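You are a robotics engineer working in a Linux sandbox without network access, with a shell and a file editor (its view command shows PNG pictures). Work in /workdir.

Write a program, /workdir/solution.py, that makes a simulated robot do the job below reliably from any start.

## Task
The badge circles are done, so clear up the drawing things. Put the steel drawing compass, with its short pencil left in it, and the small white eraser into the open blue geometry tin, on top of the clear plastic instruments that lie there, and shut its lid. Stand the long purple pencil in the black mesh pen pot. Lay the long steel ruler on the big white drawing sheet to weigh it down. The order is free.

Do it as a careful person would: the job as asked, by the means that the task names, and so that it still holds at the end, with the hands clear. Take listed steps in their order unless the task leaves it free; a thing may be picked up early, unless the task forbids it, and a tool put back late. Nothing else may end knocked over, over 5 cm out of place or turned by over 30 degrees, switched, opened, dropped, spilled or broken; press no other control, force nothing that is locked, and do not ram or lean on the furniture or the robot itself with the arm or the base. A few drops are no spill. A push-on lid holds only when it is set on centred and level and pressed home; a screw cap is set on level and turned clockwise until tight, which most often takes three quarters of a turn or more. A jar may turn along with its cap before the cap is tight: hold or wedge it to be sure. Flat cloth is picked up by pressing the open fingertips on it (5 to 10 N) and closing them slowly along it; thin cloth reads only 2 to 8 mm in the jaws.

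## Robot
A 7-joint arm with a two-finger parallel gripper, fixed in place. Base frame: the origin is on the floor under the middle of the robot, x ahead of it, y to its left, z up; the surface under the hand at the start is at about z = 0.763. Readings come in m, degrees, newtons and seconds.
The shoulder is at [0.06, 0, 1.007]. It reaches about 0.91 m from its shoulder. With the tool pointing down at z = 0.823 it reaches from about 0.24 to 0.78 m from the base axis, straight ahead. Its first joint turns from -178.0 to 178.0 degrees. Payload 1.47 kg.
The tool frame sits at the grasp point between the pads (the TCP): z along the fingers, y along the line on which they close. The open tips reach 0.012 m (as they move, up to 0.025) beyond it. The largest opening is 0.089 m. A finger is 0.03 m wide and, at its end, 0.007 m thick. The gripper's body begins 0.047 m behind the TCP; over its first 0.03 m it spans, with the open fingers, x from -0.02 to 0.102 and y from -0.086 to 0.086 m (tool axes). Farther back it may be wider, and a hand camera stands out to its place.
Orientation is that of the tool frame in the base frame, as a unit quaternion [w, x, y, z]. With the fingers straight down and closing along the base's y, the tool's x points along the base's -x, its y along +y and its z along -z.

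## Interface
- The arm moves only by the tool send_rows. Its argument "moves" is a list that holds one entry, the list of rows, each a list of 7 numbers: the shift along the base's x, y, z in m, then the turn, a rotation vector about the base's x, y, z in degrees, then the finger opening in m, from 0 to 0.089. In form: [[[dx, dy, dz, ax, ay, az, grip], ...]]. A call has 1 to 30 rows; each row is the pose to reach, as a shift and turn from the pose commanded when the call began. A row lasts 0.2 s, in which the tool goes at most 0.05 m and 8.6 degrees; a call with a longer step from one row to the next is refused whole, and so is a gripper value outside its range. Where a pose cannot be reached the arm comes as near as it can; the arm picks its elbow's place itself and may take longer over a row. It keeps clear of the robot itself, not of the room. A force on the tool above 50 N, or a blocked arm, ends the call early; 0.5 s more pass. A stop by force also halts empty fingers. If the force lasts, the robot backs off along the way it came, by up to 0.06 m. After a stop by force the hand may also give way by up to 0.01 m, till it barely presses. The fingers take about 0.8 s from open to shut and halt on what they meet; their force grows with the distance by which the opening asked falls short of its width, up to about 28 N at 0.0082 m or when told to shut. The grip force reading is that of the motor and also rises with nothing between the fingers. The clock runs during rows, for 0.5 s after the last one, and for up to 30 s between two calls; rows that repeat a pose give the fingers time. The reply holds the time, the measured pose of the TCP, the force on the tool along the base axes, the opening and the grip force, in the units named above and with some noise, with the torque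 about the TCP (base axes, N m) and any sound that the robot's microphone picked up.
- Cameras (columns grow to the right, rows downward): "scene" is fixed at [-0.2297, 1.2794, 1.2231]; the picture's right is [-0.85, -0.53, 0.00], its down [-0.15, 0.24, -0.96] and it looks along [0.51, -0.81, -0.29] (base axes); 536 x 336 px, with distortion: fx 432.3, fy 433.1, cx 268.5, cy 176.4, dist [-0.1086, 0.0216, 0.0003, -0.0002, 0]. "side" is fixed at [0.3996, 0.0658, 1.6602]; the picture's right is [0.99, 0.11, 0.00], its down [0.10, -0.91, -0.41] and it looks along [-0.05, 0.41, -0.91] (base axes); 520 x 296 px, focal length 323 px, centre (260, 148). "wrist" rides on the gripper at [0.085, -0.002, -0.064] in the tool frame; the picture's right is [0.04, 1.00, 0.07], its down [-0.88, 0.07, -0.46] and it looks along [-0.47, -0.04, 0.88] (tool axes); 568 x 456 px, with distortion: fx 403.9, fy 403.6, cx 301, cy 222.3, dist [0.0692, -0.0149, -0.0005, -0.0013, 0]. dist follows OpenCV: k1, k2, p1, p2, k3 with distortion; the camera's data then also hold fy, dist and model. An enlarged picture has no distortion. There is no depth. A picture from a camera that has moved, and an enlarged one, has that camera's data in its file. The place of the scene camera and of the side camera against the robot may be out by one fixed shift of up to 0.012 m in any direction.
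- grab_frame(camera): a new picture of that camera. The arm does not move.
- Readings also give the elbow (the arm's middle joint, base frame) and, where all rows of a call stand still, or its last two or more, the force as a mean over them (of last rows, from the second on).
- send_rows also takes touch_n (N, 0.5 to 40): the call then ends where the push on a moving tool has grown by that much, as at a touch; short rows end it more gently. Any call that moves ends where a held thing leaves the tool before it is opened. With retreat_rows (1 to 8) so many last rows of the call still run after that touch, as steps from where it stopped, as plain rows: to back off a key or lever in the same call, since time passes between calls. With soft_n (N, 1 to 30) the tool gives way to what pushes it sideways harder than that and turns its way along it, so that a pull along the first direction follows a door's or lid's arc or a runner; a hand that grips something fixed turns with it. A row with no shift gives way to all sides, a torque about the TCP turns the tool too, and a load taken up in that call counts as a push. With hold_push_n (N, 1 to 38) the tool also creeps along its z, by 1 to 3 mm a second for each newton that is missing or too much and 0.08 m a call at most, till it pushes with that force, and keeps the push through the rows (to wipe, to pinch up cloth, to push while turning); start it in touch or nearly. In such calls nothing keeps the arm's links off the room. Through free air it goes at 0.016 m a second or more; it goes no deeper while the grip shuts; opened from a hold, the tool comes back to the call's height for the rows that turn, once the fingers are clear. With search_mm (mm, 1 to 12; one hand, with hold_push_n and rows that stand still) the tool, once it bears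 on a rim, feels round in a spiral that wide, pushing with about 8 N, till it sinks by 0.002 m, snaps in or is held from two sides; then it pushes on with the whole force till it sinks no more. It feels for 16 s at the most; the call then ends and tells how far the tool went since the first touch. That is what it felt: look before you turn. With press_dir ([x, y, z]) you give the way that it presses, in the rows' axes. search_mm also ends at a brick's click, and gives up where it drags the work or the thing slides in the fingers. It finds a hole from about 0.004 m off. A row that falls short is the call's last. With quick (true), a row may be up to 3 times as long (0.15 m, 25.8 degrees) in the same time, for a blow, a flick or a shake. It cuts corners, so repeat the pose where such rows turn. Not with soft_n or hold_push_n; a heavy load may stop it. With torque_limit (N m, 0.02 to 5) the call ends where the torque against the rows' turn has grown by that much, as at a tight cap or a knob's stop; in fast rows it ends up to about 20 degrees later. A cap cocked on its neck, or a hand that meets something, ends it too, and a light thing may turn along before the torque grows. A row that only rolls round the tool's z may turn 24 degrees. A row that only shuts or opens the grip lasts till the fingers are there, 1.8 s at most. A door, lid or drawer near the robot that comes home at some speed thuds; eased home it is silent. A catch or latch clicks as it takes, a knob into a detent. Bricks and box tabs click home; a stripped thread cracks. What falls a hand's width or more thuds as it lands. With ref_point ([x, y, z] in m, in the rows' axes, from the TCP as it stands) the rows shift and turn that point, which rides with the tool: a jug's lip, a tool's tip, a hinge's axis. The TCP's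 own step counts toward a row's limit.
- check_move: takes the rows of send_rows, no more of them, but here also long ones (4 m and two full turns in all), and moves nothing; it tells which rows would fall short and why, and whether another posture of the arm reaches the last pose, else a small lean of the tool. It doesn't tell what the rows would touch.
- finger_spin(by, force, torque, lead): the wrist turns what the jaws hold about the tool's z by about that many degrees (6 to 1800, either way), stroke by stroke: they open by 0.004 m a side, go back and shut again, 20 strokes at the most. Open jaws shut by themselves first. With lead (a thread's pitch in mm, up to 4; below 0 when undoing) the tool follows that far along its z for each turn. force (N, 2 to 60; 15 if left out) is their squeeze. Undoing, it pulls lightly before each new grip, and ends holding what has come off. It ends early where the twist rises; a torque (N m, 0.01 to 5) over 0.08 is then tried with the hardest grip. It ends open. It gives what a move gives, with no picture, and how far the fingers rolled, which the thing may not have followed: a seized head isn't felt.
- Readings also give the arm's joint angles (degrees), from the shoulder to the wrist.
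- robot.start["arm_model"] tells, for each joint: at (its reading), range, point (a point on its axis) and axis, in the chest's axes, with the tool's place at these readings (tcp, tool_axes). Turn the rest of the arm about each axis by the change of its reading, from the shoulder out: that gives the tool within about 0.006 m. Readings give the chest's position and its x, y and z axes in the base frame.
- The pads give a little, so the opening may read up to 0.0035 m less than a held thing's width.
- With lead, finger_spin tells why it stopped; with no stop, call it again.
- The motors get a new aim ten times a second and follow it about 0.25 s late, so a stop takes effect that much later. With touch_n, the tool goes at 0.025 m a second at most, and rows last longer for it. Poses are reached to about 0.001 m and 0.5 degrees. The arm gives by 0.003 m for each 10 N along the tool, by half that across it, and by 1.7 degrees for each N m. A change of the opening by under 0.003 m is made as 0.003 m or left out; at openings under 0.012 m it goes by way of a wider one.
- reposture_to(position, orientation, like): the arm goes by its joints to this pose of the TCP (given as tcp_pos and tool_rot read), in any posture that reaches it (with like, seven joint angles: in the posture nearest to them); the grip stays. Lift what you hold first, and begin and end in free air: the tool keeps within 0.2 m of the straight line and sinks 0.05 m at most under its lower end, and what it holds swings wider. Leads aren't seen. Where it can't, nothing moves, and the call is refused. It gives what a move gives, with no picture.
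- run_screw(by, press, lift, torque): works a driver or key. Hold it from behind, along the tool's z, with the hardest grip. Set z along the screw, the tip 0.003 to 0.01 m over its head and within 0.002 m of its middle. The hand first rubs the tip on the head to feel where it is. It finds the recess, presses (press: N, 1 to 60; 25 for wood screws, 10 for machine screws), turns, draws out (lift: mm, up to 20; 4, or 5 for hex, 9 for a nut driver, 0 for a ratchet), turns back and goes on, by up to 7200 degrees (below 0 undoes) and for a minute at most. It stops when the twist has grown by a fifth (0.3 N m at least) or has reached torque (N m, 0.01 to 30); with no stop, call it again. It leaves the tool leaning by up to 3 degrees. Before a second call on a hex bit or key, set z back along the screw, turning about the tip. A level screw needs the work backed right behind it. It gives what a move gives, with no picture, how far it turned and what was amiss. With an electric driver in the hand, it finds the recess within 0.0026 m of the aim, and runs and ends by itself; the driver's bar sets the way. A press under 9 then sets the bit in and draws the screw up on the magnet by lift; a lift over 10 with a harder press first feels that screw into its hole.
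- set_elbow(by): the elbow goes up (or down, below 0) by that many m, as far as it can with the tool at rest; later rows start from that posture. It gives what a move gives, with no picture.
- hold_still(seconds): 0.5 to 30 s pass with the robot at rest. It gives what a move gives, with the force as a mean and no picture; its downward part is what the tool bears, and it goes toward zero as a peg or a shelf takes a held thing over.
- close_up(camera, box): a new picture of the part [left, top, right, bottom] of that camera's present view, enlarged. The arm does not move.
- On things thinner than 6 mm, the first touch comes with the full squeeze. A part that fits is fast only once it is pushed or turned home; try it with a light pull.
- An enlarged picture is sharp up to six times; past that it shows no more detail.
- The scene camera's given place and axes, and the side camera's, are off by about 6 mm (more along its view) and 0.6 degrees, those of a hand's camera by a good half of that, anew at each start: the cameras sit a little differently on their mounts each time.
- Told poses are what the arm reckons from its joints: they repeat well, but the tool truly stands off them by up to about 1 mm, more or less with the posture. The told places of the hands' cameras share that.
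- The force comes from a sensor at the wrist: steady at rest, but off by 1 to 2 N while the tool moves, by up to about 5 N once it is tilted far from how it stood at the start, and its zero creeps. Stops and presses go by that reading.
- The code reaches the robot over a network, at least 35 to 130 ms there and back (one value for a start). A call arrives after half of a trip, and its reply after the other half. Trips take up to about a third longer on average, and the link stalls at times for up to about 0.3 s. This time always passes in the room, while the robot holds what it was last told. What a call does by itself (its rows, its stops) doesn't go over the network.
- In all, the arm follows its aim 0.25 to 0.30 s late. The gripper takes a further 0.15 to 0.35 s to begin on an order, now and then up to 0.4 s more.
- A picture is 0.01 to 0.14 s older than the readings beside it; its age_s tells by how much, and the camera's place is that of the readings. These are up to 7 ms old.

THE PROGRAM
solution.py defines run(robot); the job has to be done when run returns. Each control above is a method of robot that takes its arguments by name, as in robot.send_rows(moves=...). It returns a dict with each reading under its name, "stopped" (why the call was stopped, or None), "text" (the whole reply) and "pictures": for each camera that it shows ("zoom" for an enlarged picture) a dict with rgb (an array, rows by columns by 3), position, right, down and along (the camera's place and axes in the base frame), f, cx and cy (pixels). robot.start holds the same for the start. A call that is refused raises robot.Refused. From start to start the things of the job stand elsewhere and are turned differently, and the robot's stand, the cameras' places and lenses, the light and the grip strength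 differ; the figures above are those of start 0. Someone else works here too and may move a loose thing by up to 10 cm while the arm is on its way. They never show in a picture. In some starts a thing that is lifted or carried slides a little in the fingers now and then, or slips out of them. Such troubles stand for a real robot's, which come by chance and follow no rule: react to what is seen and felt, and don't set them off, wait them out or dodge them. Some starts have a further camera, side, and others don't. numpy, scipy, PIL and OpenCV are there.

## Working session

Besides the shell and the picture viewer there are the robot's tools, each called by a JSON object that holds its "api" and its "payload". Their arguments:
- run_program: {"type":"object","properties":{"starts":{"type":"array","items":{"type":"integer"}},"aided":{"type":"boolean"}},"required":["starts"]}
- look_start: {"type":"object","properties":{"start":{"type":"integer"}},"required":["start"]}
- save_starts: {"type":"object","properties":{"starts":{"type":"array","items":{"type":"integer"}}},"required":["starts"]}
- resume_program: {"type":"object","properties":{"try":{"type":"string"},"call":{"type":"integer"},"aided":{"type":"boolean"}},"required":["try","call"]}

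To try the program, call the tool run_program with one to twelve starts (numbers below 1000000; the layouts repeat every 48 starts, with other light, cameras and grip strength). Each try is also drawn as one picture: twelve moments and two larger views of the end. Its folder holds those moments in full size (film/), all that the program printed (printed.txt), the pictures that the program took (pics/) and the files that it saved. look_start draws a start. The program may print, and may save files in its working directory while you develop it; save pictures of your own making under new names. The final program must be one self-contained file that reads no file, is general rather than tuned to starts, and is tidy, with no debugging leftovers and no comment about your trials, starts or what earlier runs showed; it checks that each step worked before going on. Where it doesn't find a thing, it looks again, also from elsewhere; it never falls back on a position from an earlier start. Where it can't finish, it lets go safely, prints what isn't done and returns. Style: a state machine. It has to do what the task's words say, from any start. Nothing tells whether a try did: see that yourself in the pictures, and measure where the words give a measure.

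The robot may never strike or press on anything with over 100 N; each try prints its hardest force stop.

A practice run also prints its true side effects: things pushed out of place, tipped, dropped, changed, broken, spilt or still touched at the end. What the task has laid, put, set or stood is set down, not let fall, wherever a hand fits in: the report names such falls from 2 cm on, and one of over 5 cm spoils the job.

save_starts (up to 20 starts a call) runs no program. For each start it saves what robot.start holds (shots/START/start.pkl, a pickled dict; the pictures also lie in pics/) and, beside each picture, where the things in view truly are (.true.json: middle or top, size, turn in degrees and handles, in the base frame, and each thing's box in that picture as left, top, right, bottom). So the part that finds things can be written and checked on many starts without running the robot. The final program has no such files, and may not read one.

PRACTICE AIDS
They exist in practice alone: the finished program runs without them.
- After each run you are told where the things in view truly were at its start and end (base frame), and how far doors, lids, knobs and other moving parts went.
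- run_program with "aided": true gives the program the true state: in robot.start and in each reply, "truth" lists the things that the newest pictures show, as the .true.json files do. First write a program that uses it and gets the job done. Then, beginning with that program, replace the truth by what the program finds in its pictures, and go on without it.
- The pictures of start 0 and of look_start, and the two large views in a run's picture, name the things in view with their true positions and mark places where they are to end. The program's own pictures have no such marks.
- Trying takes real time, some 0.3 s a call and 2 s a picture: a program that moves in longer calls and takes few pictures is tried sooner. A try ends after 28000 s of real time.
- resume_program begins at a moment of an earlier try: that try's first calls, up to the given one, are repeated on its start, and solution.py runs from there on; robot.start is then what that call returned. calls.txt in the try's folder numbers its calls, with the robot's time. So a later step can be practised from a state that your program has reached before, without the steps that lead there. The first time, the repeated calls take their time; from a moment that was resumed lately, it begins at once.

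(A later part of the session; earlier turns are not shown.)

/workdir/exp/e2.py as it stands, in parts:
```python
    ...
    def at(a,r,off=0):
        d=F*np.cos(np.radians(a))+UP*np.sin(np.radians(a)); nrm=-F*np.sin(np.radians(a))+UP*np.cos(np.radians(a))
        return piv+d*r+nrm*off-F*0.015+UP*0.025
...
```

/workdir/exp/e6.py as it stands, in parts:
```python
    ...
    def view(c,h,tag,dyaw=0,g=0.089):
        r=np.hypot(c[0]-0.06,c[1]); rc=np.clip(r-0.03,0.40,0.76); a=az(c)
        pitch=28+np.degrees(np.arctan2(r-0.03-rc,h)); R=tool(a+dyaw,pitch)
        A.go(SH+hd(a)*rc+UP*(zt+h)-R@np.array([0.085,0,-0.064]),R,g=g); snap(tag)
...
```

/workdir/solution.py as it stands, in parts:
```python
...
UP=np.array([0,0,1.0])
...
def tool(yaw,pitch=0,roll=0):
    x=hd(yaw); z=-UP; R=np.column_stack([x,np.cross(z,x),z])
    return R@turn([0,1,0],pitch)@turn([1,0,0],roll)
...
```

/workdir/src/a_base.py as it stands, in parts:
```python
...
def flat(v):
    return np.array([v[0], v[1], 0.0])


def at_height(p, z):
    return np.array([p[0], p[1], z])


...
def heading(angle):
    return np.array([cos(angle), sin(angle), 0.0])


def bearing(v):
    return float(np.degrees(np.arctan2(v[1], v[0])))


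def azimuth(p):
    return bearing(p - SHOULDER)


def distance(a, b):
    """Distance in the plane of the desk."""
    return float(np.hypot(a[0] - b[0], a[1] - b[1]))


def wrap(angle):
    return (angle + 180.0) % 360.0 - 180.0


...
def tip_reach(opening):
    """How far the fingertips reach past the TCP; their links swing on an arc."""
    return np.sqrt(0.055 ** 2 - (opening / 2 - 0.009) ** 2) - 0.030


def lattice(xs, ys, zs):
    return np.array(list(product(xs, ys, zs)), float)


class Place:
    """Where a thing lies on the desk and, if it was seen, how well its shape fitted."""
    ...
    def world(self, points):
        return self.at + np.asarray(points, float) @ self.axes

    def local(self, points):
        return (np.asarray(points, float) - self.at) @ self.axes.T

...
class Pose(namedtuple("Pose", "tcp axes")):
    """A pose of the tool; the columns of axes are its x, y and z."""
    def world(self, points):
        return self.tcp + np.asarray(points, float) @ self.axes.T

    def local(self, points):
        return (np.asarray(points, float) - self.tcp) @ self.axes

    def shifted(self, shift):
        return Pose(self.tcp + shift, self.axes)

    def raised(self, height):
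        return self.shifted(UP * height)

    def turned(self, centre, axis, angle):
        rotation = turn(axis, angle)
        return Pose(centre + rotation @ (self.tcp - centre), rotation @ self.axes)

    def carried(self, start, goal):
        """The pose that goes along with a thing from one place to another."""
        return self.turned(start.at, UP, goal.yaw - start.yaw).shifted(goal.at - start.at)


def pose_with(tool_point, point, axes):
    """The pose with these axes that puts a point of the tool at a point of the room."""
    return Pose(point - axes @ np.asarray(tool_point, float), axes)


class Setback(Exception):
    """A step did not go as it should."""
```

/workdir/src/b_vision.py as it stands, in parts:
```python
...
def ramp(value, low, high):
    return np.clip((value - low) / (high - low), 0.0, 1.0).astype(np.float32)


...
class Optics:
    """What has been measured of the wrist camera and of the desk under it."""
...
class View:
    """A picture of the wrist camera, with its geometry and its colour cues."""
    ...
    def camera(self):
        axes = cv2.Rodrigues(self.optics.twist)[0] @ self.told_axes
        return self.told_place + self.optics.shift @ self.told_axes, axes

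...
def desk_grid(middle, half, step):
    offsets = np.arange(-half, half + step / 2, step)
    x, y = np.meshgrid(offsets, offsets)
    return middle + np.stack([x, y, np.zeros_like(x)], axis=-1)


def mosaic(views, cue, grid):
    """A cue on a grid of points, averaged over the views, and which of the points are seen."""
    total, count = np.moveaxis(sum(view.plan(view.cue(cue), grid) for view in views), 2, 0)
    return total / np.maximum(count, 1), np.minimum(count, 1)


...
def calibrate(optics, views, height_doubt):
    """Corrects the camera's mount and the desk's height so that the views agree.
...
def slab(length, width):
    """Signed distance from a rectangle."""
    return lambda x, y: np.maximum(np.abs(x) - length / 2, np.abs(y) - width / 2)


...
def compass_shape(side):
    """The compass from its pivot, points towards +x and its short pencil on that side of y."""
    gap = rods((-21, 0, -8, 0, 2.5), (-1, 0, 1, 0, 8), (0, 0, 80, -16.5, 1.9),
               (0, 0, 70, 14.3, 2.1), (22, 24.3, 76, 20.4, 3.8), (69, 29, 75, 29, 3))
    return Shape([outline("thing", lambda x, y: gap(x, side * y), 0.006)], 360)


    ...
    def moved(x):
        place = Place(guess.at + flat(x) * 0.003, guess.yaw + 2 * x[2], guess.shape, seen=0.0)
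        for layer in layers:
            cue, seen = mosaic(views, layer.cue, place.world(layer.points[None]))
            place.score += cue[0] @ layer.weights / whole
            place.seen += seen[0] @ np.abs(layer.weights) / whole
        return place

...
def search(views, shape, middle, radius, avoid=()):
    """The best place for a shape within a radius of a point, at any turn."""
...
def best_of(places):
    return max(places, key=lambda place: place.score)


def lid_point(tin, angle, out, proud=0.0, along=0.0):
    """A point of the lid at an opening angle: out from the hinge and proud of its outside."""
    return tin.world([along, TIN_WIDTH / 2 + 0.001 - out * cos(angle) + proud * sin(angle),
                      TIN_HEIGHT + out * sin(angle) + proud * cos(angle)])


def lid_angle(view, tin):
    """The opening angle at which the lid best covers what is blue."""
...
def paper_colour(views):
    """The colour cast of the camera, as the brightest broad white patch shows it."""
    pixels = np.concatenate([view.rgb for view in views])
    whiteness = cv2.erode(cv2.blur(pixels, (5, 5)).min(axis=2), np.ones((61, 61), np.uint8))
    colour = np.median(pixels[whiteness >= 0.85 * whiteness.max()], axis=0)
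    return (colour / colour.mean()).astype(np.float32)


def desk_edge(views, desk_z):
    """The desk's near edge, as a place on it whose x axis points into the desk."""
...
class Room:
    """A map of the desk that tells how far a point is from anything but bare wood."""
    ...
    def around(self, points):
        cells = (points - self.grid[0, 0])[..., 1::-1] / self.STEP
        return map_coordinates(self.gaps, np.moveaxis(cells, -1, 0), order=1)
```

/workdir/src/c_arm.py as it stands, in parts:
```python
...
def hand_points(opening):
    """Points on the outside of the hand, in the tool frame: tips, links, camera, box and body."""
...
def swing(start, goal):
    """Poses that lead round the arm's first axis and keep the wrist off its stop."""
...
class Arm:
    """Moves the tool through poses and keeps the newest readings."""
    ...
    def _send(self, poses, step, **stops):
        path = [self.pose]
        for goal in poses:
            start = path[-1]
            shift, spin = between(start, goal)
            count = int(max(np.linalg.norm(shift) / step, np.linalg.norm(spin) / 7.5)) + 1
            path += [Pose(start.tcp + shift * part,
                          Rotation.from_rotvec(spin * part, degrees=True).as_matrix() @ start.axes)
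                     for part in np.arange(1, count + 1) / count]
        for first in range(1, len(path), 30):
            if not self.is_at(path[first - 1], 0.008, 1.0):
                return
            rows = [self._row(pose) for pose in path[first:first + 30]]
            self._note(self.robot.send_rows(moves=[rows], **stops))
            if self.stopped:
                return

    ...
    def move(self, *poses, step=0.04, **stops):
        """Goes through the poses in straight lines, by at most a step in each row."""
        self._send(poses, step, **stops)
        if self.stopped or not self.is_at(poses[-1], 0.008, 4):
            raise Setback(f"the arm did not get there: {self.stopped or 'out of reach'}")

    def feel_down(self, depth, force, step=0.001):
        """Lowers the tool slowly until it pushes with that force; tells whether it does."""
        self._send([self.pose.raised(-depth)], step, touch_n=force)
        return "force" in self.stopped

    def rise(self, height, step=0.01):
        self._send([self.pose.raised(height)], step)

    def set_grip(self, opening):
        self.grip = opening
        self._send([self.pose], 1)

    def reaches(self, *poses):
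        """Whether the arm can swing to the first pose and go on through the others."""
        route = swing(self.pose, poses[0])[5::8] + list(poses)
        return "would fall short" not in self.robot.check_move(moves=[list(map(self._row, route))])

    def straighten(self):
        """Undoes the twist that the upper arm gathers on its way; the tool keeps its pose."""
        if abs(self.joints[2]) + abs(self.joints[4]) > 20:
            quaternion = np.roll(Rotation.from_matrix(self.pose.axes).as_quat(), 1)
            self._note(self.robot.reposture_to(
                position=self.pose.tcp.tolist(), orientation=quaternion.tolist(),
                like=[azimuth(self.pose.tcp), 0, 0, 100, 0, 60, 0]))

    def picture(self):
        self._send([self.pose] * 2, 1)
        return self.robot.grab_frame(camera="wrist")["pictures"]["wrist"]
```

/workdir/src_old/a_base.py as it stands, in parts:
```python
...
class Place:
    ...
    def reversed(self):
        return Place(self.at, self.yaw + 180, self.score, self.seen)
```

```bash
cd /workdir && sed -i 's/np.linalg.norm(spin) \/ 7.5/np.linalg.norm(spin) \/ 6.5/; s/0.008, 1.0):/0.008, 2):/' src/c_arm.py && cat > src/d_desk.py <<'E'
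# ---------------------------------------------------------------------- desk

# aim: the point of the thing over which the camera looks down from look_height.
Thing = namedtuple("Thing", "shapes least_score look_height aim", defaults=[(0, 0, 0)])
THINGS = {"tin": Thing([TIN, SHUT_TIN], 0.55, 0.36, (0, -0.045, 0)),
          "pot": Thing([POT], 0.38, 0.36),
          "compass": Thing([compass_shape(-1), compass_shape(1)], 0.5, 0.28, (0.035, 0, 0)),
          "eraser": Thing([ERASER], 0.72, 0.28),
          "pencil": Thing([PENCIL], 0.55, 0.30),
          "ruler": Thing([RULER], 0.55, 0.42),
          "sheet": Thing([SHEET], 0.6, 0.44)}


class Desk:
    """What is known of the desk and the things on it, and the looking that finds it out."""

    def __init__(self, arm):
        self.arm, self.optics = arm, Optics()
        self.places = {}
        self.lid = 0                    # opening angle of the tin's lid
        self.pencil_stands = False
        self.load = np.empty((0, 3))    # points of what the hand holds, in the tool frame
        self.edge = self.view = None
        self.overview = []

    @property
    def z(self):
        return self.optics.desk_z

    def headroom(self, points, margin):
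        """The least height of the points over the desk and over what stands near them."""
        heights = np.zeros(len(points))
        if "tin" in self.places:
            x, y, _ = self.places["tin"].local(points).T
            heights[slab(TIN_LENGTH, TIN_WIDTH)(x, y) < margin] = TIN_HEIGHT
            lean = -TIN_WIDTH * cos(self.lid)
            lid = slab(TIN_LENGTH, abs(lean) + 0.01)(x, y - (TIN_WIDTH + lean) / 2)
            heights[lid < margin] = TIN_HEIGHT + (TIN_WIDTH + 0.01) * sin(self.lid)
        if "pot" in self.places:
            radius, top = (0.07, PENCIL_LENGTH) if self.pencil_stands else (POT_RADIUS, POT_HEIGHT)
            x, y, _ = self.places["pot"].local(points).T
            heights = np.maximum(heights, (np.hypot(x, y) < radius + margin) * (top + 0.005))
        return (points[:, 2] - self.z - heights).min()

    def is_clear(self, poses, opening):
        """Whether the hand above its fingers keeps off the tall things in these poses."""
        hand = hand_points(opening)[4:]
        return all(self.headroom(pose.world(hand), 0.012) > 0 for pose in poses)

    def travel(self, goal):
        """Takes the hand and its load to a pose, over whatever stands in the way."""
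        body = np.vstack([hand_points(max(self.arm.opening, self.arm.grip)), self.load])
        route = swing(self.arm.pose, goal)
        lifts = [max(0.0, 0.018 - self.headroom(pose.world(body), 0.03)) for pose in route]
        self.arm.move(*map(Pose.raised, route, maximum_filter1d(lifts, 3)), goal)

    def look(self):
        self.view = View(self.arm.picture(), self.optics, self.arm.pose, self.arm.opening)
        return self.view

    def look_at(self, point, height, swivel=0.0):
        """Looks down on a point, or obliquely at it where the arm cannot get over it."""
        angle, radius = azimuth(point), distance(point, SHOULDER) - 0.03
        stand = np.clip(radius, 0.40, 0.74)
        axes = tool(angle + swivel, 28 + bearing([height, radius - stand]))
        if not len(self.load):
            self.arm.grip = WIDE_OPEN
        self.travel(pose_with(CAMERA, SHOULDER + heading(angle) * stand + UP * (self.z + height),
                              axes))
        if height > 0.35 and not len(self.load):
            self.arm.straighten()
        return self.look()

    def sweep(self, radius, azimuths):
        """Takes a new overview from high above."""
        self.overview = [self.look_at(SHOULDER + heading(angle) * radius, 0.55)
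                         for angle in azimuths]

    def spot_in_overview(self, name, avoid=()):
        middle = at_height(np.mean([view.told_place for view in self.overview], axis=0), self.z)
        return best_of(search(self.overview, shape, middle, 0.55, avoid)
                       for shape in THINGS[name].shapes)

    def _guesses(self, name):
        """Where to look for a thing: where it was last, then where new overviews suggest."""
        yield self.places.get(name) or self.spot_in_overview(name)
        for radius, azimuths in ((0.62, (80, 55, 30, 5)), (0.46, (-5, 25, 60, 95))):
            self.sweep(radius, azimuths)
            likeliest = self.spot_in_overview(name)
            yield likeliest
            yield self.spot_in_overview(name, avoid=[likeliest.at])

    def locate(self, name):
        """Finds a thing and measures its place from close above."""
        thing = THINGS[name]
        for guess in self._guesses(name):
            aside = np.zeros(3)
            for side in (1, -1, 1):
                self.look_at(guess.world(thing.aim) + aside, thing.look_height)
                place = self.seek(name, guess.at, 0.13)
                if place.score > 0.7 * thing.least_score and distance(place.at, guess.at) > 0.04:
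                    guess, aside = place, np.zeros(3)
                elif place.score > thing.least_score:
                    self.note(name, place, self.view)
                    return place
                else:
                    aside = heading(azimuth(guess.at) + 90 * side) * 0.06
        raise Setback(f"the {name} is not to be seen")

    def seek(self, name, point, radius):
        """The likeliest place of a thing near a point, in the newest view."""
        return best_of(search([self.view], shape, at_height(point, self.z), radius)
                       for shape in THINGS[name].shapes)

    def note(self, name, place, view):
        self.places[name] = place
        if name == "tin":
            self.lid = 0 if place.shape is SHUT_TIN else lid_angle(view, place)

    def confirm(self, name):
        """Makes sure, from where the hand is, that a thing has not been moved."""
        known = self.places[name]
        place = fit([self.look()], known)
        if place.score < 0.3 * place.seen or distance(place.at, known.at) > 0.02:
            raise Setback(f"the {name} has been moved")

    def bare_spot(self):
        """The middle of the widest patch of bare desk within easy reach."""
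        room = Room(self.overview, self.edge)
        radius = np.linalg.norm((room.grid - SHOULDER)[..., :2], axis=-1)
        gaps = np.minimum(room.gaps, self.edge.local(room.grid)[..., 0] - 0.04)
        best = np.argmax(gaps * (np.abs(radius - 0.54) < 0.09))
        return at_height(room.grid.reshape(-1, 3)[best], self.z)

    def survey(self):
        """Finds the tall things, the desk's height and edge, and the errors of the camera."""
        self.sweep(0.58, (88, 62, 36, 10))
        self.optics.white = paper_colour(self.overview)
        self.edge = desk_edge(self.overview, self.z)
        for name in ("tin", "pot"):
            place = self.spot_in_overview(name)
            self.note(name, place, min(self.overview,
                                       key=lambda view: distance(view.told_place, place.at)))
        spot = self.bare_spot()
        low_views = [self.look_at(spot, 0.26, swivel) for swivel in (70, -70)]
        calibrate(self.optics, self.overview + low_views, 0.01)

        self.arm.grip = 0.02
        self.travel(pose_with((0, 0, tip_reach(0.02)), at_height(spot, self.z + 0.025),
                              tool(azimuth(spot))))
        if not self.arm.feel_down(0.045, 3, step=0.0015):
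            raise Setback("the fingers did not meet the desk")
        felt_z = self.arm.pose.tcp[2] - tip_reach(self.arm.opening) - 0.0005
        self.arm.rise(0.04)
        if abs(felt_z - self.z) > 0.011:
            raise Setback("the fingers met something other than the desk")
        self.optics.desk_z = felt_z
        calibrate(self.optics, self.overview + low_views, 0.0001)
        self.edge = desk_edge(self.overview, self.z)


# --------------------------------------------------------------------- ruler

JUT_DEPTH = 0.032       # how far inside the edge the ruler's middle stays when its end juts out
SCOOP_PITCH, SCOOP_OPENING = 32, 0.045


def face_grip(ruler, reach, side, pitch, depth):
    """The pose whose jaws take the ruler by its faces, coming from one side (+1 or -1).

    It grips at reach from the middle, with the ruler's far edge at depth ahead of the TCP."""
    z = -side * ruler.across * cos(pitch) - UP * sin(pitch)
    axes = np.column_stack([-ruler.along, np.cross(ruler.along, z), z])
    return pose_with((0, 0, depth), ruler.world([reach, -side * RULER_WIDTH / 2, 0]), axes)


Scoop = namedtuple("Scoop", "ruler reach side route")


def plan_scoop(desk, ruler, elbow_room=0.0):
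    """How to take the ruler by the end that juts over the desk's edge, or None."""
    inward = desk.edge.along
    ruler = Place(ruler.at, ruler.yaw + 180 * (ruler.along @ inward > 0), RULER)
    inside, slant = desk.edge.local(ruler.at)[0], ruler.across @ inward
    reach = FINGER_HALF_WIDTH + (inside + 0.018 * abs(slant) + 0.008) / max(-ruler.along @ inward,
                                                                            0.01)
    if reach > 0.125:
        return None
    reach, side = max(reach, 0.075), -1 if slant > 0 else 1
    grip = face_grip(ruler, reach, side, SCOOP_PITCH, 0.021).raised(0.005)
    beside = grip.shifted(side * ruler.across * 0.04)
    route = [face_grip(ruler, reach, side, 80, 0.03).raised(0.045), beside.raised(0.04), beside,
             grip]
    if (distance(grip.world([0, 0, -0.25]), SHOULDER) > 0.15 + elbow_room
            and desk.is_clear(route, SCOOP_OPENING) and desk.arm.reaches(*route)):
        return Scoop(ruler, reach, side, route)
    return None


def slides(desk, ruler):
    """Ways to slide the ruler past other things until it juts over the edge, easiest first."""
    cell, twist = 0.01, 15
    room = Room(desk.overview, desk.edge, ruler)
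    depths, offsets = JUT_DEPTH + cell * np.arange(45), cell * np.arange(-60, 61)
    middles = desk.edge.world(lattice(depths, offsets, [0])).reshape(len(depths), -1, 3)
    yaws = desk.edge.yaw + np.arange(0, 180, twist)
    spine = np.linspace(-0.5, 0.5, 31) * (RULER_LENGTH - 0.012)
    gaps = np.array([room.around(middles[..., None, :] + np.outer(spine, heading(yaw))).min(axis=2)
                     for yaw in yaws]) - RULER_WIDTH / 2
    from_arm = np.linalg.norm((middles - SHOULDER)[..., :2], axis=2)
    from_pot = np.linalg.norm((middles - desk.places["pot"].at)[..., :2], axis=2)
    toll = (1 + 10 * ramp(gaps, 0.02, 0.004) + 200 * ramp(gaps, 0.004, -0.012)
            + 50 * ramp(from_pot, 0.14, 0.08) + 200 * (np.abs(from_arm - 0.46) > 0.24))

    def place_of(node):
        return Place(middles[node[1:]], yaws[node[0]], RULER)

    nearest = np.linalg.norm(middles - ruler.at, axis=2).argmin()
    first = (round((ruler.yaw - yaws[0]) / twist) % len(yaws), *divmod(int(nearest), len(offsets)))
    moves = [(0, i, j, np.hypot(i, j)) for i, j in product((-1, 0, 1), repeat=2) if i or j]
    moves += [(-1, 0, 0, 6), (1, 0, 0, 6)]
    queue, came_from = [(0.0, first, first)], {}
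    while queue:
        effort, node, before = heapq.heappop(queue)
        if node in came_from:
            continue
        came_from[node] = before
        if node[1] == 0 and node[2] % 3 == 0 and 0.6 < abs(cos(node[0] * twist)) < 0.9:
            way = [node]
            while way[-1] != first:
                way.append(came_from[way[-1]])
            yield effort, [ruler] + [place_of(step) for step in reversed(way)]
        for k, i, j, length in moves:
            after = ((node[0] + k) % len(yaws), node[1] + i, node[2] + j)
            if 0 <= after[1] < len(depths) and 0 <= after[2] < len(offsets):
                heapq.heappush(queue, (effort + length * toll[after], after, node))


def walk(press, way, inward):
    """Poses of fingers that press on the ruler's middle and lead it along a way.

    A ruler under the fingers turns only about one of its ends, so each turn is made
    half about one end and half about the other."""
    poses = [press]
    for start, goal in zip(way, way[1:]):
        angle = wrap(2 * (goal.yaw - start.yaw)) / 2
        bulge = start.across * np.copysign(0.18 * sin(angle / 2), start.across @ inward)
        halfway = Place((start.at + goal.at) / 2 + bulge, start.yaw + angle / 2)
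        poses += [poses[-1].carried(start, step)
                  for step in (halfway, Place(goal.at, start.yaw + angle))]
    return poses


E
cat > src/e_job.py <<'E'
# ------------------------------------------------------------- state machine

HOVER = 0.036           # height from which the hand goes straight down
TRIES = 6               # setbacks after which a chore is given up
LID_WIDE = 112          # the lid is leaned back this far to make room for the hand

GOALS = {"compass": "the compass is not in the tin",
         "eraser": "the eraser is not in the tin",
         "lid": "the tin's lid is not shut",
         "ruler": "the ruler is not on the drawing sheet",
         "pencil": "the long pencil is not in the pen pot"}

Grasp = namedtuple("Grasp", "pose width")
# With the tool in the pose rest, the held thing would lie at place.
Held = namedtuple("Held", "place rest width")


def pinch(point, yaw, pitch, width):
    """A grasp whose fingertips stand on the desk on both sides of a point."""
    heel = point - heading(yaw) * np.interp(pitch, (0, 24), (FINGER_HALF_WIDTH, 0.006))
    return Grasp(pose_with((-FINGER_HALF_WIDTH, 0, tip_reach(width + 0.016)), heel,
                           tool(yaw, pitch)), width)


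def outward_first(yaws, point):
    """The yaws, beginning with those that leave the wrist least twisted over a point."""
    return sorted(yaws, key=lambda yaw: abs(wrap(yaw - azimuth(point))))


class Job:
    """The state machine: each state is a method that returns the next state."""

    def __init__(self, robot):
        self.robot, self.arm = robot, Arm(robot)
        self.desk = Desk(self.arm)
        self.done, self.setbacks = set(), Counter()
        self.chore = self.held = None
        self.eraser_end = -1    # the end of the tin that the compass leaves free
        self.slides_made = 0

    def run(self):
        state = self.choose
        while state:
            try:
                state = state()
            except (Setback, self.robot.Refused) as trouble:
                print(f"{self.chore}: {trouble}")
                self.setbacks[self.chore] += 1
                state = self.recover if self.setbacks[self.chore] < TRIES + 3 else None
        for chore, complaint in GOALS.items():
            if chore not in self.done:
                print(f"Not done: {complaint}.")

    def choose(self):
        for self.chore, state in (("survey", self.survey), ("compass", self.make_room),
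                                  ("eraser", self.make_room), ("lid", self.shut_lid),
                                  ("ruler", self.size_up_ruler), ("pencil", self.pick_pencil)):
            if self.chore in self.done or self.setbacks[self.chore] >= TRIES:
                continue
            needs = {"survey": set(), "lid": {"compass", "eraser"}}.get(self.chore, {"survey"})
            if needs <= self.done:
                return state
        return self.withdraw

    def tick_off(self):
        self.done.add(self.chore)
        return self.choose

    def survey(self):
        self.desk.survey()
        return self.tick_off

    def withdraw(self):
        self.arm.rise(max(0.0, self.desk.z + 0.28 - self.arm.pose.tcp[2]), step=0.03)

    def recover(self):
        """Frees the hand and gets it off the desk, so that the chore can begin anew."""
        if self.held and self.arm.opening < self.held.width / 2:
            self.desk.places[self.chore] = Place(self.arm.pose.tcp, 0.0)
            self.forget_load()
        self.arm.rise(np.clip(self.desk.z + 0.10 - self.arm.pose.tcp[2], 0.0, 0.05))
        return self.set_aside if self.held else self.choose

    def set_aside(self):
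        place, spot = self.held.place, self.desk.bare_spot()
        rest = self.held.rest.carried(place, Place(spot, place.yaw + azimuth(spot)
                                                   - azimuth(place.at)))
        self.desk.travel(rest.raised(HOVER))
        self.arm.feel_down(HOVER + 0.01, 2.5, step=0.0015)
        self.let_go(0.06, 0.003)
        self.arm.rise(0.05)
        return self.choose

    # Steps that several chores share.

    def take(self, place, grasps):
        """Picks a thing up with one of the grasps that are free and in reach."""
        arm, desk = self.arm, self.desk
        usable = (grasp for grasp in grasps if desk.is_clear([grasp.pose], grasp.width + 0.016)
                  and arm.reaches(grasp.pose.raised(HOVER + 0.005), grasp.pose))
        grasp = next(usable, None)
        if grasp is None:
            raise Setback("the hand cannot get at it")
        arm.grip = grasp.width + 0.016
        desk.travel(grasp.pose.raised(HOVER))
        desk.confirm(self.chore)
        self.touch_down(grasp.pose, 0.007, 3)
        arm.rise(0.002)
        arm.set_grip(0)
        if abs(arm.opening - grasp.width) > 0.004:
            arm.set_grip(grasp.width + 0.016)
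            raise Setback("the fingers missed it")
        self.hold(place, arm.pose, arm.pose.local(place.body()[::20]))
        arm.move(arm.pose.raised(HOVER), step=0.01)

    def hold(self, place, rest, points):
        self.held, self.desk.load = Held(place, rest, self.arm.opening), points

    def check_hold(self):
        if self.arm.opening < self.held.width / 2:
            raise Setback("it slipped from the fingers")

    def forget_load(self):
        self.held, self.desk.load = None, np.empty((0, 3))

    def touch_down(self, pose, slack, force):
        """Lowers the tool until it touches, which has to be within slack of the pose."""
        self.arm.move(pose.raised(slack), step=0.004, touch_n=force + 2)
        if not self.arm.feel_down(2 * slack, force):
            raise Setback(f"no touch where one was due {self.arm.stopped}")

    def let_go(self, opening, rise):
        """Opens the fingers a little above what they would rub on."""
        self.arm.rise(rise)
        self.arm.set_grip(opening)
        self.forget_load()

    # The tin.

    def lid_pose(self, tin, point, edge):
        """Upright fingers whose front (+1) or back (-1) edge has its tip at a point."""
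        return pose_with((edge * FINGER_HALF_WIDTH, 0, tip_reach(self.arm.grip)), point,
                         tool(tin.yaw - 90))

    def make_room(self):
        """Leans the lid well back, so that the hand fits over the tin."""
        tin = self.desk.locate("tin")
        if self.desk.lid < 60:
            raise Setback("the tin is not open")
        if self.desk.lid < LID_WIDE - 6:
            self.arm.grip = 0.04
            start, end = (self.lid_pose(tin, lid_point(tin, angle, TIN_WIDTH, proud) - UP * 0.015, -1)
                          for angle, proud in ((self.desk.lid, -0.028), (LID_WIDE, -0.007)))
            self.desk.travel(start.raised(0.05))
            self.arm.move(start, step=0.005, touch_n=5)
            self.arm.move(end, start, step=0.005)
            self.desk.locate("tin")
            if self.desk.lid < LID_WIDE - 9:
                raise Setback("the lid did not lean back")
        return self.pick_compass if self.chore == "compass" else self.pick_eraser

    def pick_compass(self):
        compass = self.desk.locate("compass")
        head = compass.world([-0.002, 0, 0])
        self.take(compass, [pinch(head, yaw, pitch, 0.017) for pitch in (0, 8, 16, 24)
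                            for yaw in outward_first((compass.yaw, compass.yaw + 180), head)])
        return self.lay_in_tin

    def pick_eraser(self):
        eraser = self.desk.locate("eraser")
        self.take(eraser, [pinch(eraser.at, yaw, pitch, width) for pitch in (0, 8, 16, 24, 32, 40)
                           for turns, width in (((0, 180), 0.019), ((90, 270), 0.039))
                           for yaw in outward_first(np.add(eraser.yaw, turns), eraser.at)[:1]])
        return self.lay_in_tin

    def berths(self, tin):
        """The places in the tin that the held thing may take."""
        if self.chore == "eraser":
            spot = tin.world([0.063 * self.eraser_end, -0.002, 0.003])
            return [Place(spot, tin.yaw + angle) for angle in (90, 270)]
        body = self.held.place.local(self.held.place.body())
        pivot = [-0.056, -(body[:, 1].min() + body[:, 1].max()) / 2, 0]
        middles = [Place(tin.world([0, -0.003, 0.003]), tin.yaw + angle) for angle in (180, 0)]
        return [Place(middle.world(pivot), middle.yaw) for middle in middles]

    def lay_in_tin(self):
        arm, desk, tin = self.arm, self.desk, self.desk.places["tin"]
        poses = []
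        for berth in self.berths(tin):
            pose = self.held.rest.carried(self.held.place, berth)
            if abs(pose.axes[:, 1] @ tin.across) > 0.7:
                pose = pose.turned(berth.at, tin.along, 6)     # knuckles away from the lid
            elif pose.axes[:, 0] @ tin.across < 0:
                pitch = np.degrees(np.arcsin(pose.axes[2, 0]))
                pose = pose.turned(berth.at, pose.axes[:, 1], -pitch)
            else:
                continue                                       # the camera would meet the lid
            poses.append(pose)
        poses.sort(key=lambda pose: -pose.axes[:, 0] @ heading(azimuth(tin.at)))
        for pose in poses:
            over = pose.raised(HOVER)
            before = over.shifted(-0.07 * tin.across)
            if arm.reaches(before, over, pose):
                break
        else:
            raise Setback("the hand cannot reach into the tin")
        desk.travel(before)
        arm.move(over, step=0.012)
        desk.confirm("tin")
        self.check_hold()
        self.touch_down(pose, 0.014, 2.5)
        self.let_go(self.held.width + 0.009, 0.001)
        arm.move(arm.pose.raised(HOVER), before.raised(0.02), step=0.01)
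        return self.check_tin

    def check_tin(self):
        """Looks whether the thing lies within the tin's walls."""
        desk = self.desk
        tin = desk.locate("tin")
        desk.look_at(tin.world([0, -0.02, 0]), 0.28)
        place = desk.places[self.chore] = desk.seek(self.chore, tin.at, 0.09)
        x, y, _ = tin.local(place.body()).T
        if place.score < 0.25 or slab(TIN_LENGTH, TIN_WIDTH)(x, y).max() > 0:
            raise Setback("it does not lie in the tin")
        if self.chore == "compass":
            self.eraser_end = -np.sign(x.min() + x.max())
        return self.tick_off

    def shut_lid(self):
        """Pushes the lid down along its arc and presses it until the catch clicks."""
        arm, desk = self.arm, self.desk
        tin = desk.locate("tin")
        arm.grip = 0.02
        behind = self.lid_pose(tin, lid_point(tin, desk.lid + 4, 0.08, 0.018), 1)
        desk.travel(behind.raised(0.05))
        arm.move(behind, step=0.005, touch_n=5)
        arm.move(*(self.lid_pose(tin, lid_point(tin, angle, 0.078, 0.002), 1)
                   for angle in np.linspace(min(desk.lid, 85), 12, 8)), step=0.005, touch_n=10)
        for force in (20, 30, 40):
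            arm.feel_down(0.03, force)
            if arm.heard_click:
                break
        clicked = arm.heard_click
        arm.rise(0.04)
        if desk.locate("tin").shape is not SHUT_TIN or not clicked:
            raise Setback("the catch did not take")
        return self.tick_off

    # The ruler.

    def size_up_ruler(self):
        self.desk.locate("sheet")
        ruler = self.desk.locate("ruler")
        self.scoop = plan_scoop(self.desk, ruler)
        return self.pick_ruler if self.scoop else self.slide_ruler

    def slide_ruler(self):
        """Slides the ruler under the fingertips until one end juts over the desk's edge."""
        arm, desk, ruler = self.arm, self.desk, self.desk.places["ruler"]
        self.slides_made += 1
        if self.slides_made % 4 == 0:
            raise Setback("it does not come to lie where the hand can take it")
        desk.sweep(0.45, (92, 60, 28, -4))
        desk.look_at(ruler.at, 0.42)
        for effort, way in islice(slides(desk, ruler), 80):
            if plan_scoop(desk, way[-1], elbow_room=0.06):
                break
        else:
            raise Setback("there is no room to slide it over the edge")
        for yaw in outward_first(ruler.yaw + np.arange(0, 360, 45), ruler.at):
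            poses = walk(pose_with((0, 0, tip_reach(0)), ruler.at, tool(yaw)), way, desk.edge.along)
            if desk.is_clear(poses, 0) and arm.reaches(*poses[::len(poses) // 12 + 1], poses[-1]):
                break
        else:
            raise Setback("the hand cannot lead it to the edge")
        arm.set_grip(0)
        desk.travel(poses[0].raised(HOVER))
        desk.confirm("ruler")
        self.touch_down(poses[0], 0.007, 3)
        arm.rise(-0.005)
        arm.move(*walk(arm.pose, way, desk.edge.along), step=0.0075)
        arm.rise(0.04)
        desk.places["ruler"] = way[-1]
        return self.size_up_ruler

    def pick_ruler(self):
        arm, desk = self.arm, self.desk
        ruler, reach, side, (above, *approach, grip) = self.scoop
        arm.grip = SCOOP_OPENING
        desk.travel(above)
        desk.confirm("ruler")
        arm.move(*approach, step=0.02)
        arm.move(grip, step=0.005, touch_n=5)
        for opening in (0.03, 0.02, 0.012, 0):
            arm.set_grip(opening)
        if not 0.0004 < arm.opening < 0.004:
            arm.set_grip(SCOOP_OPENING)
            arm.move(*approach[::-1], above, step=0.01)
            raise Setback("the fingers missed it")
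        spine = reach + np.linspace(-0.5, 0.5, 12) * RULER_LENGTH
        self.hold(ruler, face_grip(ruler, reach, side, 80, 0.03), lattice(spine, [0], [0.03]))
        arm.move(grip.raised(0.035), above, step=0.006)
        return self.lay_ruler

    def lay_ruler(self):
        """Sets the ruler's long edge down on the sheet and lets it sink flat."""
        arm, desk, sheet = self.arm, self.desk, self.desk.places["sheet"]
        ruler, reach, side, _ = self.scoop
        for (angles, nearer), pitch in product((((33, 147, 213, 327), 0), ((0, 180), 0.05)),
                                               (80, 70, 60)):
            middle = sheet.at - heading(azimuth(sheet.at)) * nearer
            yaws = sorted(np.add(sheet.yaw, angles), key=lambda yaw: abs(wrap(yaw - ruler.yaw)))
            poses = (face_grip(Place(middle, yaw), reach, side, pitch, 0.03) for yaw in yaws)
            pose = next((pose for pose in poses if desk.is_clear([pose], 0.06)
                         and arm.reaches(pose.raised(0.06), pose)), None)
            if pose:
                break
        else:
            raise Setback("the hand cannot reach the sheet")
        desk.travel(pose.raised(HOVER))
        desk.confirm("sheet")
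        self.check_hold()
        self.touch_down(pose, 0.016, 2.5)
        self.let_go(0.06, 0.021 * cos(pitch))
        arm.rise(0.05)
        desk.places["ruler"] = Place(middle, 0.0)
        return self.check_ruler

    def check_ruler(self):
        sheet = self.desk.locate("sheet")
        ruler = self.desk.seek("ruler", sheet.at, 0.12)
        x, y, _ = sheet.local(ruler.body()).T
        if ruler.score < 0.25 or np.mean(slab(SHEET_LENGTH, SHEET_WIDTH)(x, y) < 0) < 0.7:
            raise Setback("it does not lie on the sheet")
        return self.tick_off

    # The pencil.

    def pick_pencil(self):
        """Takes the pencil near one end, with the tool slanting towards the other."""
        pencil = self.desk.locate("pencil")
        self.take(pencil, [pinch(pencil.at - heading(yaw) * 0.055, yaw, pitch, 0.0077)
                           for pitch in (20, 30, 10)
                           for yaw in outward_first((pencil.yaw, pencil.yaw + 180), pencil.at)])
        return self.stand_pencil

    def stand_pencil(self):
        arm, desk, rest = self.arm, self.desk, self.held.rest
        pot = desk.locate("pot")
        held_yaw = bearing(rest.axes[:, 0])
        end = self.held.place.at + heading(held_yaw) * PENCIL_LENGTH / 2 + UP * 0.004
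        upright = rest.turned(end, rest.axes[:, 1], -74)
        for swivel in (-110, 110, -90, 90, -130, 130, -70, 70):
            yaw = azimuth(pot.at) + swivel
            foot = pot.at + heading(yaw) * 0.012 + UP * 0.004
            over, inside = (upright.carried(Place(end, held_yaw), Place(point, yaw))
                            for point in (pot.at + UP * (POT_HEIGHT + 0.03), foot))
            if arm.reaches(over, inside):
                break
        else:
            raise Setback("the hand cannot reach over the pot")
        desk.travel(over)
        self.check_hold()
        self.touch_down(inside, 0.022, 2)
        arm.move(arm.pose.raised(0.001).turned(foot, arm.pose.axes[:, 1], 8), step=0.004)
        self.let_go(0.04, 0.0)
        desk.pencil_stands = True
        arm.move(arm.pose.shifted(-0.06 * arm.pose.axes[:, 2]).raised(0.05), step=0.02)
        return self.check_pencil

    def check_pencil(self):
        """Looks for the pencil's purple in the pot's mouth."""
        desk = self.desk
        pot = desk.locate("pot")
        mouth = desk_grid(pot.at + UP * POT_HEIGHT, POT_RADIUS, 0.001)
        inside = np.linalg.norm((mouth - pot.at)[..., :2], axis=-1) < POT_RADIUS
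        desk.places["pencil"] = pot
        if np.count_nonzero(mosaic([desk.view], "purple", mouth)[0][inside] > 0) < 40:
            desk.pencil_stands = False
            raise Setback("it does not stand in the pot")
        return self.tick_off


def run(robot):
    Job(robot).run()
E
mkdir -p dev && cat > dev/debug.py <<'E'


# ===== development harness (not part of the solution) =====
import pickle as _pk, time as _tm, functools as _ft
np.set_printoptions(precision=4, suppress=True, linewidth=200)
_LOG=open('log.txt','w'); _D=[]; _TR={}; _ST={'state':'', 'n':0, 't':0}
def _log(*a): print(f"[{_ST['n']} {_ST['t']:.0f}s]",*a,file=_LOG,flush=True)
class _Robot:
    def __init__(s,r): s._r=r; s.start=r.start; s.Refused=r.Refused; s._note(r.start)
    def _note(s,o):
        for t in o.get('truth',[]) or []: _TR[t['name']+('_top' if 'top' in t else '')]=t
    def __getattr__(s,k):
        f=getattr(s._r,k)
        def g(**kw):
            _ST['n']+=1
            o=f(**kw); s._note(o); _ST['t']=o.get('t',_ST['t'])
            if k=='check_move' and 'would fall short' in o: _log('   unreachable',o['text'][:150])
            if 'tcp_pos' in o: _log('   .',k,len(kw.get('moves',[[]])[0]),kw.get('touch_n',''),o['tcp_pos'],'w',o['grip_width'],'f',o['force'],'q',[round(q) for q in o['joint angles']],(o.get('stopped') or '')[:70],[l for l in o['text'].split('\n') if 'heard' in l] or '')
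            return o
        return g
def _truth(k):
    T=_TR
    try:
        if k=='compass': return np.array(T['compass head']['centre']),T['drawing compass']['yaw']+71.5
        if k=='sheet': c=np.array(T['drawing sheet']['own_corners']); return c.mean(0),bearing(c[1]-c[0])
        t=T[{'tin':'geometry tin inside_top','eraser':'eraser','pencil':'long pencil','ruler':'steel ruler','pot':'pen pot_top'}[k]]
        return np.array(t.get('centre',t.get('top'))),t['yaw']
    except KeyError: return np.zeros(3),0
def _err(k,p):
    c,y=_truth(k); per=(p.shape.period if p.shape else 0) or 1e-9
    return f"{k} at {p.at[:2]} yaw {p.yaw:.0f} err {distance(p.at,c)*1000:.1f}mm {(p.yaw-y+per/2)%per-per/2:.0f}d score {p.score:.2f} seen {p.seen:.2f}"
def _wrap(cls,name,after=None,before=None):
    f=getattr(cls,name)
    @_ft.wraps(f)
    def g(self,*a,**k):
        if before: before(self,*a)
        r=f(self,*a,**k)
        if after: after(self,r,*a)
        return r
    setattr(cls,name,g)
def _snap(arm,P):
    _D.append(dict(tag=_ST['state'],sub=_ST.get('sub'),n=_ST['n'],P=dict(P,rgb=cv2.imencode('.png',P['rgb'])[1]),p=arm.pose.tcp,R=arm.pose.axes,w=arm.opening,truth=dict(_TR),known={k:(p.at,p.yaw) for k,p in _ST['job'].desk.places.items()}))
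_wrap(Arm,'picture',_snap)
_wrap(Desk,'seek',lambda s,r,k,*a:_log(' seek',_ST['state'],_err(k,r)))
_wrap(Desk,'spot_in_overview',lambda s,r,k,*a:_log(' overview',_err(k,r)))
_wrap(Desk,'locate',None,lambda s,k,*a:_ST.update(sub='locate '+k))
_wrap(Desk,'note',lambda s,r,k,*a:k=='tin' and _log(' lid',s.lid,_TR.get('geometry tin lid',{}).get('now')))
_wrap(Desk,'survey',lambda s,r:_log(' survey z',round(s.z,4),_TR.get('drawing sheet',{}).get('top_z'),s.optics.shift*1000,np.degrees(s.optics.twist),s.optics.white,'edge',s.edge.at@s.edge.along,s.edge.yaw))
_conf=Desk.confirm
def _confirm(s,k,*a):
    _ST['sub']='confirm '+k
    try: return _conf(s,k,*a)
    finally: _ST['sub']=None; _log(' confirm',_err(k,fit([s.view],s.places[k])),'known off',round(distance(s.places[k].at,_truth(k)[0])*1000))
Desk.confirm=_confirm
for _n in [n for n in vars(Job) if n not in('__init__','run') and callable(getattr(Job,n)) and getattr(Job,n).__code__.co_argcount==1 and n not in ('forget_load','check_hold')]:
    _wrap(Job,_n,None,lambda s,_n=_n:(_ST.update(state=_n,sub=None),_log('STATE',_n,s.chore)))
def run(robot):
    t0=_tm.time(); job=_ST['job']=Job(_Robot(robot))
    import builtins
    globals()['print']=lambda *a,**k:(builtins.print(*a,**k) if k else (builtins.print(f"[{_ST['n']} {_ST['state']}]",*[str(x)[:130] for x in a]),_log('PRINT',*a)))
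    job.done|=set(SKIP)
    try: job.run()
    finally:
        _pk.dump(dict(views=_D,optics=vars(job.desk.optics)),open('data.pkl','wb')); _log('END',job.done,dict(job.setbacks),'real',round(_tm.time()-t0),'cpu',round(_tm.process_time()))
E
cat > build.sh <<'E'
#!/bin/bash
# ./build.sh [dev ["'chore', ..."]]
cd /workdir
cat src/[a-e]_*.py > solution.py
if [ "$1" = dev ]; then echo "SKIP=[$2]" >> solution.py; cat dev/debug.py >> solution.py; fi
python3 -c "import solution"
E
chmod +x build.sh && ./build.sh dev && wc -l solution.py
```

```text
1325 solution.py
```

{"api": "run_program", "payload": {"starts": [0], "aided": true}}

```text
start 0: the program ran to its end; ended at 670 s after 457 calls; force stops 1, the hardest at 50 N; side effects: none; picture: runs/014_start0/film.png
truly, at the start (base frame, m): drawing compass middle [0.536, 0.48, 0.768], turned -65.0 degrees; geometry tin inside top [0.493, 0.249, 0.765], turned 129.0 degrees; eraser middle [0.607, 0.299, 0.769], turned 153.0 degrees; geometry tin lid middle [0.459, 0.221, 0.833], turned to 88.0 degrees (shut 0.0, open 115.0); long pencil middle [0.309, 0.416, 0.766], turned 167.0 degrees; pen pot top [0.127, 0.443, 0.767], turned -159.0 degrees; steel ruler middle [0.33, 0.252, 0.763], turned 132.0 degrees; drawing sheet middle [0.394, 0.663, 0.763], its own corners [[0.216, 0.699, 0.763], [0.42, 0.483, 0.763], [0.573, 0.627, 0.763], [0.369, 0.843, 0.763]], 100% lying open; pen pot middle [0.127, 0.443, 0.812], turned -159.0 degrees; left table drawer middle [0.271, 0.529, 0.668], slid to 0.0 (shut 0.0, open 0.3); set square middle [0.46, 0.29, 0.766], turned 129.0 degrees
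truly, at the end (base frame, m): drawing compass middle [0.481, 0.262, 0.772], turned -122.0 degrees; geometry tin inside top [0.493, 0.249, 0.765], turned 129.0 degrees; eraser middle [0.535, 0.203, 0.772], turned -141.0 degrees; geometry tin lid middle [0.444, 0.209, 0.83], turned to 110.0 degrees (shut 0.0, open 115.0); long pencil middle [0.312, 0.429, 0.766], turned 169.0 degrees; pen pot top [0.127, 0.443, 0.767], turned -159.0 degrees; steel ruler middle [0.33, 0.252, 0.763], turned 132.0 degrees; drawing sheet middle [0.394, 0.663, 0.763], its own corners [[0.216, 0.699, 0.763], [0.42, 0.483, 0.763], [0.573, 0.627, 0.763], [0.369, 0.843, 0.763]], 100% lying open; pen pot middle [0.127, 0.443, 0.812], turned -159.0 degrees; compass head middle [0.467, 0.299, 0.772], turned to 11.8 degrees (shut 0.0, open 48.0); set square middle [0.46, 0.29, 0.766], turned 129.0 degrees; left table drawer middle [0.271, 0.529, 0.668], slid to 0.0 (shut 0.0, open 0.3); compass needle leg middle [0.498, 0.275, 0.77], turned to 23.6 degrees (shut 6.0, open 90.0); short pencil middle [0.485, 0.244, 0.772], turned -47.0 degrees; geometry tin middle [0.493, 0.249, 0.774], turned 129.0 degrees; protractor middle [0.518, 0.219, 0.766], turned 131.0 degrees
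truly, parts that move: geometry tin lid turns from 0 (shut) to 115 (open) degrees: 88 at the start, 88 to 110 on the way, 110 at the end; left table drawer slides from 0 (shut) to 300 (open) mm: 0 at the start, 0 to 0 on the way, 0 at the end; compass head turns from 0 (shut) to 48 (open) degrees: 11.8 at the start, 11.8 to 11.8 on the way, 11.8 at the end; compass needle leg turns from 6 (shut) to 90 (open) degrees: 23.6 at the start, 23.6 to 23.6 on the way, 23.6 at the end; compass clamp nut turns from 0 (shut) to 180 (open) degrees: 0 at the start, 0 to 0 on the way, 0 at the end; silver safety pin point turns from 0 (shut) to 28 (open) degrees: 0 at the start, 0 to 0 on the way, 0 at the end
[96 check_tin] eraser: it does not lie in the tin
[142 pick_eraser] eraser: the hand cannot get at it
[161 pick_eraser] eraser: the hand cannot get at it
[180 pick_eraser] eraser: the hand cannot get at it
[199 pick_eraser] eraser: the hand cannot get at it
[218 pick_eraser] eraser: the hand cannot get at it
[243 slide_ruler] ruler: there is no room to slide it over the edge
[268 slide_ruler] ruler: there is no room to slide it over the edge
[292 slide_ruler] ruler: there is no room to slide it over the edge
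[300 slide_ruler] ruler: it does not come to lie where the hand can take it
[323 slide_ruler] ruler: there is no room to slide it over the edge
[347 slide_ruler] ruler: there is no room to slide it over the edge
[360 pick_pencil] pencil: the fingers missed it
[379 stand_pencil] pencil: it slipped from the fingers
[416 pick_pencil] pencil: the fingers missed it
[429 pick_pencil] pencil: the fingers missed it
[442 pick_pencil] pencil: the fingers missed it
[455 pick_pencil] pencil: the fingers missed it
[457 withdraw] Not done: the eraser is not in the tin.
[457 withdraw] Not done: the tin's lid is not shut.
[457 withdraw] Not done: the ruler is not on the drawing sheet.
[457 withdraw] Not done: the long pencil is not in the pen pot.
```

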